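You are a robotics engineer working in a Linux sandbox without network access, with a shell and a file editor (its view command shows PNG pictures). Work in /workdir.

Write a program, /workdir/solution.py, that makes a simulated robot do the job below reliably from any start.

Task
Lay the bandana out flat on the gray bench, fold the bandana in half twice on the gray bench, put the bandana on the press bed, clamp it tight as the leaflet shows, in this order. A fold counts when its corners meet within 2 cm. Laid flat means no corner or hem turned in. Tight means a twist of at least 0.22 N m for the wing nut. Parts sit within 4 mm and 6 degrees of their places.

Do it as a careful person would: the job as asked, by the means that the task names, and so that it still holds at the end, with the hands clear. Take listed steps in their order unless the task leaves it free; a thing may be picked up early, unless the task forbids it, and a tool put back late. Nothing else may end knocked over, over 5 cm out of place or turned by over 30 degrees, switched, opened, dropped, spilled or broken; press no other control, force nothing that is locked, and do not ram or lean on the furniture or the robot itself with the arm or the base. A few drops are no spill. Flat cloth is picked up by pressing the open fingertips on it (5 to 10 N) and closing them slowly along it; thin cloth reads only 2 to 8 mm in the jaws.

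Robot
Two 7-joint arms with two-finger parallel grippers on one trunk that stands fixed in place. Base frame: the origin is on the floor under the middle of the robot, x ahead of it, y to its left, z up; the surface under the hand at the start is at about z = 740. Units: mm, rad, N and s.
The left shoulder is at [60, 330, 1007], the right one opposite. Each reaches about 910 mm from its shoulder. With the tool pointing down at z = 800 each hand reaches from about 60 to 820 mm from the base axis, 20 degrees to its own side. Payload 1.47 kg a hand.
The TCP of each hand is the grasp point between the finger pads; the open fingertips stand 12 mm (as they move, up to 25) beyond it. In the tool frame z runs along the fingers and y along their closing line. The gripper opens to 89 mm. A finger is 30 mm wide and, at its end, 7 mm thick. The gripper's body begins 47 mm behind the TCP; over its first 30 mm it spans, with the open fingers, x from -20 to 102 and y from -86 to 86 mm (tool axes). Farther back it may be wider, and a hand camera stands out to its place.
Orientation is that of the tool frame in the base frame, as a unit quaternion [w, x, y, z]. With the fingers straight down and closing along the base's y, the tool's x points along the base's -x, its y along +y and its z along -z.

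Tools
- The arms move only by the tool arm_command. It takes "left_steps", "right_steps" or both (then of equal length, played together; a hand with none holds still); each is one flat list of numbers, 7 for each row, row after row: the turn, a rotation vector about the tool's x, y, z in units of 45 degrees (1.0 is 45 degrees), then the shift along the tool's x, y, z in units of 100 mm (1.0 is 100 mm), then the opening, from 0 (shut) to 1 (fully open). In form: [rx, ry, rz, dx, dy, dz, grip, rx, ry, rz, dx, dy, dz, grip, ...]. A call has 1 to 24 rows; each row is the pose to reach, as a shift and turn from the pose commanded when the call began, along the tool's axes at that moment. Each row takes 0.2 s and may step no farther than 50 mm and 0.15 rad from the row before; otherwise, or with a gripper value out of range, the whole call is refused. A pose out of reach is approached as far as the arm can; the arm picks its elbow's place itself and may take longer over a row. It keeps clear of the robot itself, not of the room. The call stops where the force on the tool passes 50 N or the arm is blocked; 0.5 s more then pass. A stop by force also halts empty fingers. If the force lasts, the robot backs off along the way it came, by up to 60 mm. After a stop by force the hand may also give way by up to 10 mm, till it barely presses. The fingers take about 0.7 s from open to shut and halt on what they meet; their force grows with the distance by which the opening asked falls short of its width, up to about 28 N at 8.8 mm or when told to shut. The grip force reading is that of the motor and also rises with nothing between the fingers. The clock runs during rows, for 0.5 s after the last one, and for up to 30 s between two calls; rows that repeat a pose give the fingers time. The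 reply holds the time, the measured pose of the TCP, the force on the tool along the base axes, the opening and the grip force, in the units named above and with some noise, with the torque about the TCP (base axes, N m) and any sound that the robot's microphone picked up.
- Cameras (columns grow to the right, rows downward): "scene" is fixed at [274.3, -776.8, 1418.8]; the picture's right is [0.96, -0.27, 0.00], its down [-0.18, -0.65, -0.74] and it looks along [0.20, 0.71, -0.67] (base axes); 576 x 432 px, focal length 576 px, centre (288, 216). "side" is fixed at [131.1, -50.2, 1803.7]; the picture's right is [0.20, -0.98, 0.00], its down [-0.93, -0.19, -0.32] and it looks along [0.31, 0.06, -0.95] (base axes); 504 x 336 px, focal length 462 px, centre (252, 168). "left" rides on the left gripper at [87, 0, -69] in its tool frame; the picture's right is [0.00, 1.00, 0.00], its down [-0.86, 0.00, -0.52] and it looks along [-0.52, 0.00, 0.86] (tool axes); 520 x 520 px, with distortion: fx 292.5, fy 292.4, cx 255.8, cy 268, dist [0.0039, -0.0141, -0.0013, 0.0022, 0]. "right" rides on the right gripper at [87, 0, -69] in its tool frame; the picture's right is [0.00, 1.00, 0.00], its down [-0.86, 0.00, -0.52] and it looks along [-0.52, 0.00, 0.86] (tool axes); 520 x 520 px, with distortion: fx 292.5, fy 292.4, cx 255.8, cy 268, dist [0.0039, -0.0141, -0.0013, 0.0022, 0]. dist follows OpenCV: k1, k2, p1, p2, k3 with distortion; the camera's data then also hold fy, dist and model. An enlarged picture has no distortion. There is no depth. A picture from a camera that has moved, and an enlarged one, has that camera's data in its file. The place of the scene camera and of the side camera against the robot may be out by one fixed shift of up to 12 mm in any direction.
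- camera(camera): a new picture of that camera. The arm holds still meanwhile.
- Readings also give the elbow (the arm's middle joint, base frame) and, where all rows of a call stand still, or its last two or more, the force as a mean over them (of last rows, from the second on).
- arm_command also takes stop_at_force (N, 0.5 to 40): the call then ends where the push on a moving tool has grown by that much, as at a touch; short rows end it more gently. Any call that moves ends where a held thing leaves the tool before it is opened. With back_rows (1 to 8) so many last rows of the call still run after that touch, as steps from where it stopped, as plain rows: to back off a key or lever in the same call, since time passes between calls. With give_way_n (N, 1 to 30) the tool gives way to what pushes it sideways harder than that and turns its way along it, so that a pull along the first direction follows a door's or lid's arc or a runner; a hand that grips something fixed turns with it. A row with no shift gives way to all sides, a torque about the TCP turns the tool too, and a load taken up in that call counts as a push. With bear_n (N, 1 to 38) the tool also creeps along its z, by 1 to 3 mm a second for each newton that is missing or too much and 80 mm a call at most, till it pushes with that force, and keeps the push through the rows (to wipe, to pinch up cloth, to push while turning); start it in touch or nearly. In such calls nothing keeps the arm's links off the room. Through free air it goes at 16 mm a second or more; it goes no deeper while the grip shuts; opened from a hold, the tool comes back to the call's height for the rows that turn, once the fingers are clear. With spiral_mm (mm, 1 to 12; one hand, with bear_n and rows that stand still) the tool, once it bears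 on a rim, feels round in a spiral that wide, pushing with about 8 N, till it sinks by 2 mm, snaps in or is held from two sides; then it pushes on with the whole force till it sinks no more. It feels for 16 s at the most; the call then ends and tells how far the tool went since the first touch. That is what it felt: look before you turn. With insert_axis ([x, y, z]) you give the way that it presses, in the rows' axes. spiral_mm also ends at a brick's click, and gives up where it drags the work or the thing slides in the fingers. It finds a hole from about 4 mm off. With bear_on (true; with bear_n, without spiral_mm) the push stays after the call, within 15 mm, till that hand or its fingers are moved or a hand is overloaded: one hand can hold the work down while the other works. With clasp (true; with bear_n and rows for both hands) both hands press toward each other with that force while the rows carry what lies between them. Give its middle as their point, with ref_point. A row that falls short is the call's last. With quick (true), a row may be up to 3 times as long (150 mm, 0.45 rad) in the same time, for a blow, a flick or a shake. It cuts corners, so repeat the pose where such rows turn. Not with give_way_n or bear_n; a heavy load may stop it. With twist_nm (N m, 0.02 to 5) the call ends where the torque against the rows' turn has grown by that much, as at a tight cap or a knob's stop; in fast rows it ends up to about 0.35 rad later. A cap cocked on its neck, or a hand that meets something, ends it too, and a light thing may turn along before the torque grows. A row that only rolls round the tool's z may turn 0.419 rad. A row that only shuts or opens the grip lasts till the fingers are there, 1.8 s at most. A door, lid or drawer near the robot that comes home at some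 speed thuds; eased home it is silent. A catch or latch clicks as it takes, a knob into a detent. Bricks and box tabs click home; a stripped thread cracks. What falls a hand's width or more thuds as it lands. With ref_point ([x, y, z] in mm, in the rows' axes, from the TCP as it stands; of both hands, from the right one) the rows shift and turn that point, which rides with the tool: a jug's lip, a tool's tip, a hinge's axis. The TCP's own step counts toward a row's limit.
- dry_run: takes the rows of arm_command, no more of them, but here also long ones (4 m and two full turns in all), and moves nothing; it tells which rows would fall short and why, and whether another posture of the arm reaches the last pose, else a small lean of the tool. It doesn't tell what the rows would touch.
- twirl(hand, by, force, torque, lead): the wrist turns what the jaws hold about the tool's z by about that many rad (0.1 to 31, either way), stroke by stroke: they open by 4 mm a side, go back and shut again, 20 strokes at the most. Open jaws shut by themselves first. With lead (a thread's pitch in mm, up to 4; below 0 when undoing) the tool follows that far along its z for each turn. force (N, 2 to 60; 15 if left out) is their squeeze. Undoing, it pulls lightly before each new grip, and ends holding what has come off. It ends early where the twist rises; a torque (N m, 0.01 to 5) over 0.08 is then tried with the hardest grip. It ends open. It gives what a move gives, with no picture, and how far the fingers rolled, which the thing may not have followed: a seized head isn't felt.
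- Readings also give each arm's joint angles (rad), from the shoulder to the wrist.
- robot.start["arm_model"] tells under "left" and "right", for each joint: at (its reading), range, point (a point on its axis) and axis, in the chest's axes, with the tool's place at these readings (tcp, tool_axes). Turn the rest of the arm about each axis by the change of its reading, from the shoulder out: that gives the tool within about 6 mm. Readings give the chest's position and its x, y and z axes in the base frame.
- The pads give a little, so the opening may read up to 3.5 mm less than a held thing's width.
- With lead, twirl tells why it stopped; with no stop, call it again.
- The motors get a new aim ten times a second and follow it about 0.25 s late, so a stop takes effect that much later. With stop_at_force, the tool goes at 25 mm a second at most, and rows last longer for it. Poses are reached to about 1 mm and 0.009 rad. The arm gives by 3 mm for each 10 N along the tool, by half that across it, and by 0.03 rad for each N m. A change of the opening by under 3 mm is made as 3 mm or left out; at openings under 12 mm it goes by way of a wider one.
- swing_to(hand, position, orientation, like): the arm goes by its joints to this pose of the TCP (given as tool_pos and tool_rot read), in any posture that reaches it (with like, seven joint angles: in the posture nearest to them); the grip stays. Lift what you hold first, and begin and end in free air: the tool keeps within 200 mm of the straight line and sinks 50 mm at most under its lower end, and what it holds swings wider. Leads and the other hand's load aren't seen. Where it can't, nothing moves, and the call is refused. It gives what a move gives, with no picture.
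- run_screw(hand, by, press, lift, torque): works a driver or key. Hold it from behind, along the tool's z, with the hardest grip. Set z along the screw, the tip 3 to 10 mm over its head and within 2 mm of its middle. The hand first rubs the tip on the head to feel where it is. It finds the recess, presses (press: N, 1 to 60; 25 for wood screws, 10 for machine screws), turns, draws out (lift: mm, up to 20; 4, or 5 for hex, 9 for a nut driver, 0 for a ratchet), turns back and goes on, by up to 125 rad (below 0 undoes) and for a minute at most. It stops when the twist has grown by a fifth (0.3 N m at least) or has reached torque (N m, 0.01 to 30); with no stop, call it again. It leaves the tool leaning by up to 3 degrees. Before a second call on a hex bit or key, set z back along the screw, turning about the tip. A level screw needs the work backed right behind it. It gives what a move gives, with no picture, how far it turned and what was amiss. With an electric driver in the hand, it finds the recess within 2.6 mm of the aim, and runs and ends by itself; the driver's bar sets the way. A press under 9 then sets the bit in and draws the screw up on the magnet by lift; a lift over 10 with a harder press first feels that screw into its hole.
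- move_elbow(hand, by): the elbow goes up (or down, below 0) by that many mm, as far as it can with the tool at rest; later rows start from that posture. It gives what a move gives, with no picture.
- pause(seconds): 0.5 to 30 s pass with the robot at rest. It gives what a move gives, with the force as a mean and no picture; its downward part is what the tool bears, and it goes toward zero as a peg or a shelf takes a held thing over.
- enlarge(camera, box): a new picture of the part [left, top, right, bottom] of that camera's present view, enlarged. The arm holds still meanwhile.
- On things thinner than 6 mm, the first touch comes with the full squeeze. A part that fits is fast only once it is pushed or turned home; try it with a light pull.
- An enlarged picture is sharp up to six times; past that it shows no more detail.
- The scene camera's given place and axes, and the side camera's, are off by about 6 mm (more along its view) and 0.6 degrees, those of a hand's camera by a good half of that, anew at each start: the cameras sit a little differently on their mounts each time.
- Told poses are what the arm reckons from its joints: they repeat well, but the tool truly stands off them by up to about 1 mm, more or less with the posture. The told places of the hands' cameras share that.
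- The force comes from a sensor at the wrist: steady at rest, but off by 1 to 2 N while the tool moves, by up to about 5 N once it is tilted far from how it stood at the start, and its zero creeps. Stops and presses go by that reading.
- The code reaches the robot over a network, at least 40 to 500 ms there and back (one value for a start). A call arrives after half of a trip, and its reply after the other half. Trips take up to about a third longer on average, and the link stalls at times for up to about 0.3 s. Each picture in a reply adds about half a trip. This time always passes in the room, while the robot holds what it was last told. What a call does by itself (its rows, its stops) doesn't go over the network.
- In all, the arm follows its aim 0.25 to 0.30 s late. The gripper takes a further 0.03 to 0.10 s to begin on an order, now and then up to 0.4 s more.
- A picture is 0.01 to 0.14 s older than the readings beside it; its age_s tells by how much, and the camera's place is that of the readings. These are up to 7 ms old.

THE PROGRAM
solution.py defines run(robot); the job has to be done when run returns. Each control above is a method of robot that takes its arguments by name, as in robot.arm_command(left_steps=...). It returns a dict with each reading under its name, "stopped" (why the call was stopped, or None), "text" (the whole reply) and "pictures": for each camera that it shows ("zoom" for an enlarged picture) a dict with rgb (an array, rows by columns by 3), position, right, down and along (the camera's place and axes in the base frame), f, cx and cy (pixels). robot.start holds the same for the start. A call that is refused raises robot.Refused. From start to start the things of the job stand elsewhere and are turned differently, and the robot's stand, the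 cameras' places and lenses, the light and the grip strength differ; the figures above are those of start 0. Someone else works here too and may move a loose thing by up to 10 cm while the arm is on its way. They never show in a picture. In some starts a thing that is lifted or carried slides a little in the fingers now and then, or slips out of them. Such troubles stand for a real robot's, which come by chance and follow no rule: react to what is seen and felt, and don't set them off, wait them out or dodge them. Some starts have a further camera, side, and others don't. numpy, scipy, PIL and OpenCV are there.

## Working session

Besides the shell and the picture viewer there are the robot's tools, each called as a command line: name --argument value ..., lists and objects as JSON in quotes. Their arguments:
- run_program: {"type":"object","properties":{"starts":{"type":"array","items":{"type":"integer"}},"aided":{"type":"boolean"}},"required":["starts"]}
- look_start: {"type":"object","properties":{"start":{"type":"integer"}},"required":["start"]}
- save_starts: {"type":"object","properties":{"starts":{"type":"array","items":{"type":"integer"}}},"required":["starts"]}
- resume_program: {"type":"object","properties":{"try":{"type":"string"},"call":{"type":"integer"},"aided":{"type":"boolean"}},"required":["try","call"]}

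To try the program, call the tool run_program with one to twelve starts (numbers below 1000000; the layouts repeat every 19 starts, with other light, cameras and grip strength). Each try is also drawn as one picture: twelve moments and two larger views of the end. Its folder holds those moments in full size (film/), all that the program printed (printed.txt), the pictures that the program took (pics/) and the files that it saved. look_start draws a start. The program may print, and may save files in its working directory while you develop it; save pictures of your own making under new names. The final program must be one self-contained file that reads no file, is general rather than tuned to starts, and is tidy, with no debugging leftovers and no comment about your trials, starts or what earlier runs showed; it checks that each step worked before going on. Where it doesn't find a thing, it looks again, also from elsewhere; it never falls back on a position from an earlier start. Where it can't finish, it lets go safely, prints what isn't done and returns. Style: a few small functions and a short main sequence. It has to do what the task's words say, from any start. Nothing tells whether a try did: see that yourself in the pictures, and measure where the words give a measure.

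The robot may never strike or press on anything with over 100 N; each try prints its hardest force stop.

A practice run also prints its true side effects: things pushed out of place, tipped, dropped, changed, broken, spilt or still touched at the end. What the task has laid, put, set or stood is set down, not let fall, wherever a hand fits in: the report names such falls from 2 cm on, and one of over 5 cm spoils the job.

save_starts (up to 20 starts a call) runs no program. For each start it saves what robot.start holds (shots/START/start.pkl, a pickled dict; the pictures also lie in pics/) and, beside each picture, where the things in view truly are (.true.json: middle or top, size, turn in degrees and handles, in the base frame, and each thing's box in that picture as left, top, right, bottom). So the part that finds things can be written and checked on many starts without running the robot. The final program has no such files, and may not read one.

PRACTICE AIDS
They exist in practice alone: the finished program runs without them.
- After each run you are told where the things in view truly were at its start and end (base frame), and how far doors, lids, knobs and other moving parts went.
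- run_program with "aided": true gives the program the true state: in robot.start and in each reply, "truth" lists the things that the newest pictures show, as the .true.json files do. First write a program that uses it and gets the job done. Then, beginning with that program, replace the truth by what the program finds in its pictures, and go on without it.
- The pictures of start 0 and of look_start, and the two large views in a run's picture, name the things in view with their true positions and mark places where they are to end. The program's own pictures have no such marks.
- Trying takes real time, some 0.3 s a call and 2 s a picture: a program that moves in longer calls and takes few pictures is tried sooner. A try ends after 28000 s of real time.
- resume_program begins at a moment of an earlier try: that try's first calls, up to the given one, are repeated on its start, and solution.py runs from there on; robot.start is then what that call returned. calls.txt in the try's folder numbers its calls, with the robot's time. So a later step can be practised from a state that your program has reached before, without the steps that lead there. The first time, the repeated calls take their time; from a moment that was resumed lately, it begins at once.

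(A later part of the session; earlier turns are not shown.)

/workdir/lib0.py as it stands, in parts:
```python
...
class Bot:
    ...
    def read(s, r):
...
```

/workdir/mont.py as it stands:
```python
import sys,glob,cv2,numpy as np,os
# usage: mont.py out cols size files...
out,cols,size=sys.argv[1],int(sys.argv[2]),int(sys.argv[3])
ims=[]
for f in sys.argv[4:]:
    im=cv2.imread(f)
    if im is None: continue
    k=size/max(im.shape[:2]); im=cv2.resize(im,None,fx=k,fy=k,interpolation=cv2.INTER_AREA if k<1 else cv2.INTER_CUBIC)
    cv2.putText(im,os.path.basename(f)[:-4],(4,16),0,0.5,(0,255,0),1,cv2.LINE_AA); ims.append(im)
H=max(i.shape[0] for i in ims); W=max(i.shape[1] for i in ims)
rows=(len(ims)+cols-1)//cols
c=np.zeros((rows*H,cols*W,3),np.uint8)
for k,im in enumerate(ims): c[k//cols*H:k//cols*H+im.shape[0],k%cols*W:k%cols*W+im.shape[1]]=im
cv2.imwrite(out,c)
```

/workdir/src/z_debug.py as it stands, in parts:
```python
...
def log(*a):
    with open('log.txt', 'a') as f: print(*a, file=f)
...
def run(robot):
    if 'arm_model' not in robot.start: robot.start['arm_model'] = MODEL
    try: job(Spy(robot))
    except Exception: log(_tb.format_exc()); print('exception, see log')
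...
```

```bash
cd /workdir; python3 - <<'E'
import glob,re,subprocess,os
fs=[]
for s in (101,102,103,109,107):
    d='runs/042_start%d'%s; L=open(d+'/log.txt').read().split('\n'); n=None; on=0
    for l in L:
        m=re.match(r'(\d+) pic',l)
        if m: n=int(m.group(1))
        if l.startswith('FLAT True'): on=1
        elif l.startswith(('TROUBLE','CLOTH DONE')): 
            on=0
            if s!=101: break
        elif on and l.startswith('SHEET'): fs.append('%s/c%03d.png'%(d,n))
print(fs); subprocess.run(['python3','mont.py','v/a.png','4','480']+[f for f in fs if os.path.exists(f)])
E
```

```text
['runs/042_start101/c128.png', 'runs/042_start101/c145.png', 'runs/042_start101/c348.png', 'runs/042_start101/c363.png', 'runs/042_start102/c138.png', 'runs/042_start103/c095.png', 'runs/042_start103/c114.png', 'runs/042_start109/c093.png', 'runs/042_start109/c112.png', 'runs/042_start107/c093.png', 'runs/042_start107/c110.png', 'runs/042_start107/c121.png']
```

View /workdir/v/a.png

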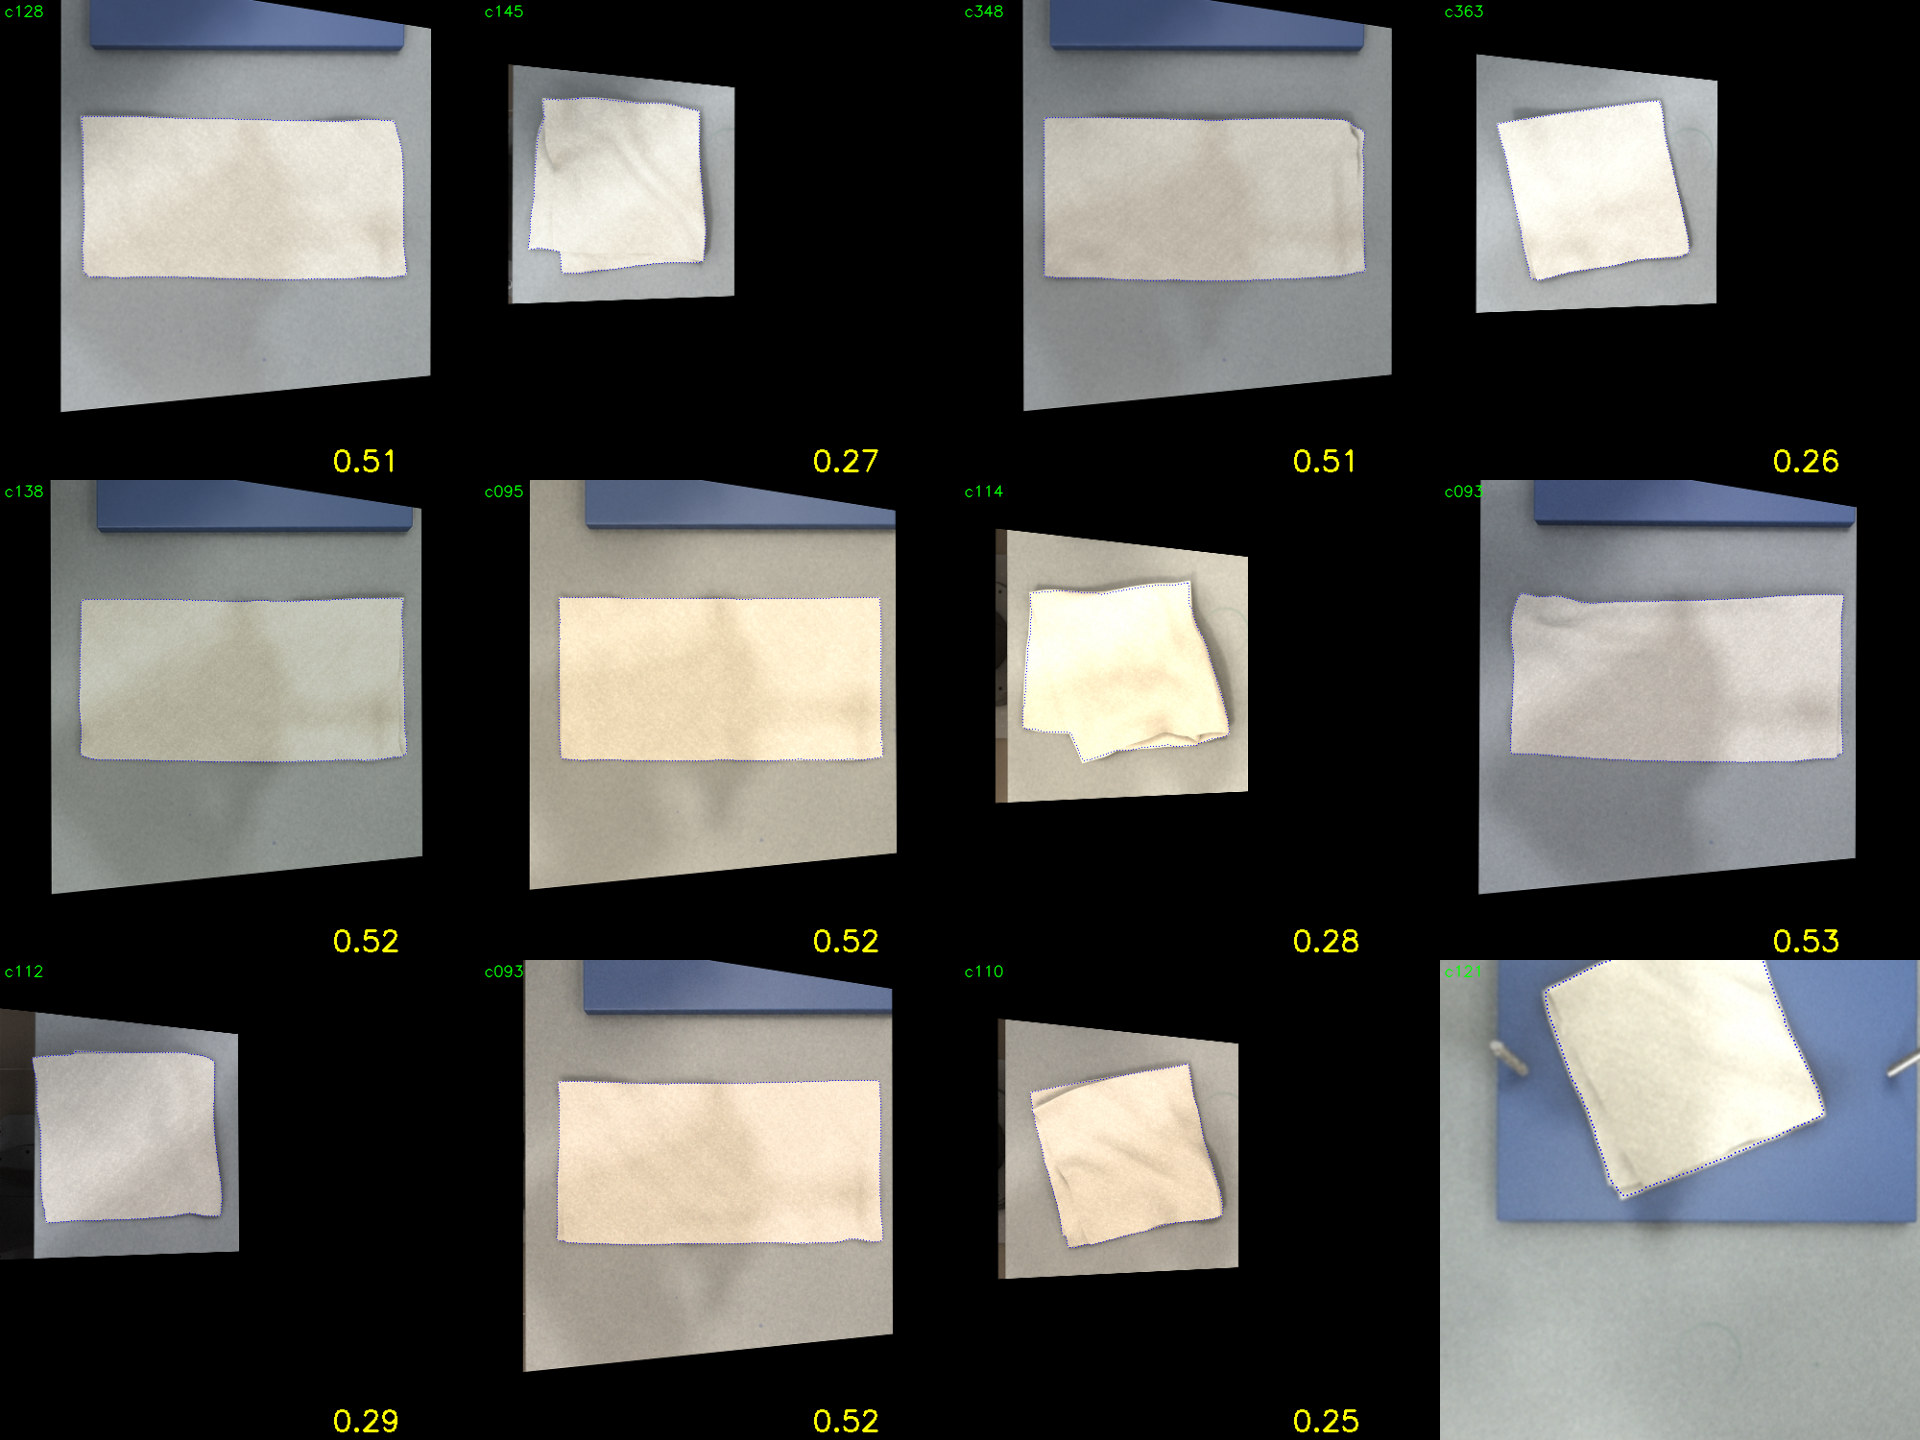

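```bash
cd /workdir; for d in runs/03[0-4]_*; do echo $d $(grep -E '^[0-9]+ (arm_c|swing)' $d/log.txt | tail -1 | cut -d' ' -f1-4) $(grep -c '^NUT first' $d/log.txt); done | tail -22; cat t5.py; cat fake.py | head -70; ls *.py | tr '\n' ' '
```

```text
runs/030_start9 100 arm_c 207.6 388s 0
runs/031_start0 48 arm_c 129.3 293s 0
runs/031_start1 518 arm_c 844.7 1412s 0
runs/031_start12 287 arm_c 625.9 1111s 0
runs/031_start15 459 arm_c 800.0 1401s 0
runs/031_start3 325 arm_c 697.0 1226s 0
runs/031_start6 46 arm_c 105.4 253s 0
runs/031_start9 456 arm_c 799.3 1420s 0
runs/032_start3 40 arm_c 591.8 155s 0
runs/033_start3 458 arm_c 1665.9 2423s 1
runs/034_start0 108 arm_c 314.2 1181s 0
runs/034_start1 128 arm_c 328.8 1222s 0
runs/034_start11 141 arm_c 429.0 1754s 0
runs/034_start13 339 arm_c 822.1 1526s 1
runs/034_start14 426 arm_c 1146.0 2235s 2
runs/034_start16 432 arm_c 1124.5 2216s 2
runs/034_start2 229 arm_c 581.3 2390s 0
runs/034_start4 236 arm_c 638.7 2375s 0
runs/034_start5 112 arm_c 304.5 1112s 0
runs/034_start6 561 arm_c 1279.3 2102s 0
runs/034_start8 378 arm_c 918.8 1830s 2
runs/034_start9 102 arm_c 293.9 962s 0
# offline smoke test of the cloth policy with recorded outlines
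import glob, pickle, os, random, numpy as np, traceback
os.makedirs('/tmp/smoke',exist_ok=True); import sys; sys.path.insert(0,'/workdir')
import solution as S, fake
os.chdir('/tmp/smoke')
class F(fake.Fake):
    def arm_command(s, **kw):
        r=super().arm_command(**kw)
        for h in ('left','right'):
            if r[h+'_width']<0.1: s.r[h+'_width']=r[h+'_width']=3.0
        r['stopped']=None
        return r
S.show_cloth=lambda *a,**k:None; S.corner_log=lambda *a:None
files=sorted(glob.glob('/workdir/runs/037_start19/c*.pkl')+glob.glob('/workdir/runs/037_start38/c*.pkl')+glob.glob('/workdir/runs/03[4-9]_start*/c*.pkl'))
print(len(files))
outs=[pickle.load(open(f,'rb'))[0] for f in files]
press=np.array([433.,-335])
outs=[o-o.mean(0)+[450,-25] for o in outs]
random.seed(1)
import cv2
d=pickle.load(open('/workdir/runs/040_start57/p170.pkl','rb'))[0]; d['rgb']=cv2.imread('/workdir/runs/040_start57/p170.png'); PL=S.Plan(S.Picture(d),(430,-25),320)
for trial in range(3):
    rob=F(0); rob.start.setdefault('arm_model',S.MODEL)
    arms=S.Arms(rob); 
    for h in S.HANDS: arms.swing(h,S.pose((420,300*S.SIDE[h]),1050,180*S.SIDE[h],89))
    yard=S.Yard(arms,press); yard.edge=213; yard.near=240; yard.far=680
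    def look():
        arms.travel({'left': S.view_pose(yard.middle, 520, 180), 'right': yard.rest('right')}); return S.Sheet(random.choice(outs),PL)
    yard.look=look
    big=[o for o in outs if S.area(o)>0.9*330**2]
    q=[o for o in outs if S.Sheet(o,PL).is_quarter(335,13,1,14)] if trial==0 else q
    yard.look_at_bed=lambda: S.Sheet((lambda o:o-o.mean(0)+press+np.random.randn(2)*25)(random.choice(q)),PL)
    for name,f in (('flat',lambda:S.lay_flat(yard)),('f2',lambda:S.fold_again(yard,S.Sheet(random.choice(big)*[1,.5]+[0,-80],PL),335)),('down',lambda:S.stand_down(arms)),('bed',lambda:S.put_on_bed(yard,S.Sheet(random.choice(q),PL),335)),('all',lambda:S.fold_bandana(yard))):
        try: f(); print(trial,name,'ok')
        except (S.Trouble,S.Missing) as e: print(trial,name,'trouble',e)
        except Exception: traceback.print_exc()
# kinematic stand-in for the robot, to check motion code offline
import pickle, numpy as np
from scipy.spatial.transform import Rotation as Rot
class Fake:
    class Refused(Exception): pass
    def __init__(s, i=0):
        s.start = pickle.load(open(f'/workdir/shots/{i}/start.pkl','rb')); s.r = {k:v for k,v in s.start.items() if k!='pictures'}; s.r['pictures']={}; s.trace=[]
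    def arm_command(s, **kw):
        for h in ('left','right'):
            if h+'_steps' not in kw: continue
            rows=np.array(kw[h+'_steps']).reshape(-1,7); assert 1<=len(rows)<=24
            k=3 if kw.get('quick') else 1
            d=np.diff(np.vstack([np.zeros(7),rows]),axis=0)
            Rs=Rot.from_rotvec(np.vstack([np.zeros(3),rows[:,:3]*np.pi/4])); da=(Rs[:-1].inv()*Rs[1:]).as_rotvec()
            bad=(np.linalg.norm(da,axis=1)>0.15*k)&~((np.linalg.norm(da[:,:2],axis=1)<1e-3)&(abs(da[:,2])<0.419))
            if np.linalg.norm(d[:,3:6],axis=1).max()>0.5*k or bad.any(): raise s.Refused(f'step {np.linalg.norm(d[:,3:6],axis=1).max()} {np.linalg.norm(da,axis=1).max()}')
            w,x,y,z=s.r[h+'_tool_rot']; R=Rot.from_quat([x,y,z,w])
            s.r[h+'_tool_pos']=list(np.array(s.r[h+'_tool_pos'])+R.apply(rows[-1,3:6]*100)); q=(R*Rs[-1]).as_quat(); s.r[h+'_tool_rot']=[q[3],*q[:3]]; s.r[h+'_width']=rows[-1,6]*89
        s.r['clock']+=len(rows)*.2+.7
        return dict(s.r)
    def swing_to(s, hand, position, orientation, like=None):
        s.r[hand+'_tool_pos']=position; s.r[hand+'_tool_rot']=orientation; return dict(s.r)
    def enlarge(s, camera, box): return {'pictures':{'zoom':s.start['pictures'][camera]},'text':''}
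c_cloth_035.py c_cloth_old.py defects.py e.py e_asm1.py e_asm2.py e_fold2.py e_full.py ears.py fake.py flat_mont.py kin.py lay.py ld.py lib0.py m1.py m10.py m11.py m12.py m13.py m2.py m3.py m4.py m5.py m6.py m7.py m8.py m9.py mont.py names.py off1.py patch.py solution.py src_c_cloth_037.py src_c_cloth_040.py src_c_cloth_041.py src_e_parts_040.py t1.py t10.py t11.py t12.py t2.py t3.py t4.py t5.py t6.py t7.py t8.py t9.py tab.py tr.py trans.py 
```

```bash
cd /workdir && python3 - <<'E'
import re,subprocess,os
d='runs/042_start101'; fs=sorted(f for f in os.listdir(d) if re.match(r'c\d+\.png',f))
subprocess.run(['python3','mont.py','v/a.png','9','220']+[d+'/'+f for f in fs])
E
grep -E '^(SHEET|HEMS|LAID|TROUBLE|free)' runs/042_start101/log.txt | cut -c1-150 | sed -n '18,130p'
```

```text
SHEET box 185 182 area 0.269 short [ 4. 32.  6.  3.] sides [191. 192. 163. 157.] flaws [119.  77. 130. 171.] wave 10
SHEET box 335 141 area 0.307 short [35. 35.  2. 22.] sides [375. 142. 247. 118.] flaws [ 97.  51. 210. 142.] wave 27
LAID False -1 316
SHEET box 375 211 area 0.609 short [47.  9.  5. 46.] sides [394. 178. 378. 178.] flaws [ 84. 162.  10.  79.] wave 56
LAID False 1 293
SHEET box 336 331 area 0.961 short [ 0.  2. 10.  8.] sides [335. 300. 334. 328.] flaws [10. 38. 12.  2.] wave 7
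SHEET box 335 331 area 0.966 short [1. 2. 1. 7.] sides [335. 300. 329. 327.] flaws [ 7. 30.  9.  3.] wave 7
HEMS [0.  1.3 0.2 0.4] [(np.float64(2.9), [[603, 209], [309, 198]]), (np.float64(3.2), [[322, 212], [347, -89]]), (np.float64(2.8), [[603, -63], [335,
LAID False 1 301
SHEET box 337 329 area 0.980 short [1. 1. 7. 6.] sides [334. 318. 333. 324.] flaws [ 6. 18.  6.  8.] wave 6
HEMS [0.  1.3 0.4 0.2] [(np.float64(2.9), [[605, 216], [314, 205]]), (np.float64(3.2), [[327, 219], [349, -82]]), (np.float64(3.0), [[621, -60], [337,
LAID False 1 302
SHEET box 339 328 area 0.899 short [ 1.  1. 16.  4.] sides [334. 332. 326. 297.] flaws [ 6.  5. 10. 39.] wave 39
LAID False -1 302
SHEET box 336 331 area 0.919 short [ 8. 31.  6.  4.] sides [321. 328. 332. 333.] flaws [ 8. 38.  8.  4.] wave 44
LAID False 1 293
SHEET box 337 333 area 1.003 short [1. 2. 5. 3.] sides [334. 322. 333. 324.] flaws [ 7. 14.  4.  6.] wave 5
HEMS [0.  1.3 0.  0. ] [(np.float64(2.5), [[605, 211], [313, 214]]), (np.float64(2.8), [[326, 227], [329, -74]]), (np.float64(2.5), [[605, -65], [317,
LAID False 1 304
SHEET box 338 326 area 0.925 short [ 1.  2. 19. 15.] sides [334. 334. 334. 321.] flaws [ 7.  5. 12. 24.] wave 46
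LAID False -1 300
SHEET box 339 295 area 0.892 short [3. 5. 2. 4.] sides [335. 288. 334. 291.] flaws [28. 42.  8. 21.] wave 3
HEMS [0.7 0.7 0.  1.3] [(np.float64(3.5), [[533, 200], [276, 207]]), (np.float64(4.4), [[288, 219], [286, -81]]), (np.float64(1.4), [[530, -77], [276,
SHEET box 355 201 area 0.457 short [ 3. 53. 27. 13.] sides [341. 280. 204. 156.] flaws [ 88.  28. 207.  97.] wave 30
LAID False 1 375
SHEET box 334 323 area 0.656 short [ 11.   2.  15. 176.] sides [343. 295. 300. 320.] flaws [ 28.  18.  46. 185.] wave 146
LAID False -1 295
SHEET box 335 331 area 0.977 short [18.  3.  4.  2.] sides [327. 324. 325. 317.] flaws [24. 14.  4. 13.] wave 7
SHEET box 338 335 area 0.995 short [2. 3. 4. 2.] sides [332. 327. 323. 321.] flaws [ 3.  5.  6. 19.] wave 7
HEMS [0.  0.  0.  1.3] [(np.float64(2.5), [[562, 203], [273, 215]]), (np.float64(3.5), [[286, 227], [288, -71]]), (np.float64(0.0), [[570, -63], [276,
LAID False 1 294
SHEET box 335 332 area 1.000 short [2. 2. 3. 4.] sides [330. 323. 331. 325.] flaws [ 5.  4. 11.  8.] wave 5
SHEET box 335 170 area 0.509 short [ 4.  0.  2. 11.] sides [334. 166. 333. 163.] flaws [ 26.  75.  99. 164.] wave 5
SHEET box 177 168 area 0.256 short [1. 1. 3. 1.] sides [167. 161. 171. 167.] flaws [123. 165. 123.  80.] wave 3
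TROUBLE the second fold is not true
SHEET box 176 168 area 0.255 short [1. 1. 2. 2.] sides [167. 161. 171. 167.] flaws [124. 165. 122.  80.] wave 3
SHEET box 300 142 area 0.286 short [ 1. 24. 13. 56.] sides [283. 147. 313. 114.] flaws [223. 130.  93.  72.] wave 44
LAID False 1 330
SHEET box 367 145 area 0.321 short [ 0.  2. 70.  6.] sides [297. 152. 400. 150.] flaws [115. 235.  26.  90.] wave 60
LAID False 1 240
SHEET box 353 131 area 0.291 short [33. 15. 45. 32.] sides [351. 125. 321. 141.] flaws [101.  25. 240. 116.] wave 43
SHEET box 418 158 area 0.381 short [ 8. 57. 15.  5.] sides [358. 141. 380.  96.] flaws [119. 255.  14. 130.] wave 48
LAID False -1 199
SHEET box 309 263 area 0.608 short [ 5. 20.  7. 12.] sides [258. 234. 293. 207.] flaws [107.  85.  36.  61.] wave 23
LAID False 1 273
SHEET box 334 329 area 0.907 short [ 1.  6.  2. 14.] sides [320. 284. 303. 327.] flaws [14. 47. 22. 16.] wave 12
HEMS [1.2 1.3 0.7 0.7] [(np.float64(4.3), [[601, 216], [311, 201]]), (np.float64(4.6), [[325, 217], [369, -65]]), (np.float64(3.3), [[607, -31], [359,
LAID False 1 269
SHEET box 335 327 area 0.973 short [0. 2. 1. 7.] sides [327. 306. 331. 322.] flaws [ 9. 22.  6.  6.] wave 7
HEMS [0.2 1.3 0.  0.4] [(np.float64(3.0), [[601, 200], [313, 200]]), (np.float64(3.3), [[327, 213], [335, -81]]), (np.float64(2.6), [[599, -73], [324,
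LAID False 1 303
SHEET box 337 333 area 0.995 short [0. 1. 3. 8.] sides [330. 321. 335. 323.] flaws [ 2.  6.  6. 15.] wave 6
HEMS [0.  0.  0.  0.7] [(np.float64(2.1), [[602, 217], [314, 217]]), (np.float64(2.4), [[327, 231], [330, -68]]), (np.float64(0.0), [[608, -60], [318,
LAID False 1 296
SHEET box 335 334 area 0.974 short [7. 7. 1. 9.] sides [325. 333. 331. 326.] flaws [16. 10.  3. 10.] wave 13
HEMS [0.7 0.6 0.  0.7] [(np.float64(2.7), [[597, 218], [603, -69]]), (np.float64(3.0), [[606, 209], [318, 208]]), (np.float64(3.3), [[328, 218], [329,
LAID False 1 303
SHEET box 334 332 area 0.933 short [12.  7.  6. 11.] sides [325. 334. 323. 328.] flaws [23.  9.  7. 13.] wave 27
SHEET box 334 332 area 0.954 short [5. 6. 9. 4.] sides [334. 318. 326. 332.] flaws [ 2.  9. 21.  9.] wave 19
HEMS [0.2 0.5 0.7 0.1] [(np.float64(2.7), [[616, 204], [319, 213]]), (np.float64(2.9), [[330, 223], [330, -73]]), (np.float64(1.7), [[601, -65], [320,
LAID False 1 285
SHEET box 333 324 area 0.920 short [1. 6. 5. 6.] sides [328. 323. 318. 301.] flaws [11.  5. 15. 31.] wave 13
HEMS [0.7 0.3 0.7 0.7] [(np.float64(3.3), [[585, 200], [317, 200]]), (np.float64(3.6), [[329, 212], [327, -82]]), (np.float64(1.4), [[603, -61], [316,
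LAID False 1 288
SHEET box 334 321 area 0.930 short [ 2.  1.  2. 11.] sides [333. 315. 317. 299.] flaws [ 6.  7. 14. 40.] wave 5
HEMS [0.  0.  0.6 0.7] [(np.float64(2.5), [[589, 211], [327, 224]]), (np.float64(2.8), [[340, 237], [338, -64]]), (np.float64(0.6), [[608, -51], [325,
LAID False 1 293
SHEET box 336 335 area 0.997 short [3. 2. 2. 7.] sides [325. 328. 331. 333.] flaws [ 5. 13.  3.  5.] wave 6
HEMS [0.  1.1 0.  0.4] [(np.float64(1.4), [[597, 223], [601, -74]]), (np.float64(2.6), [[609, 212], [317, 202]]), (np.float64(2.9), [[328, 213], [327,
```

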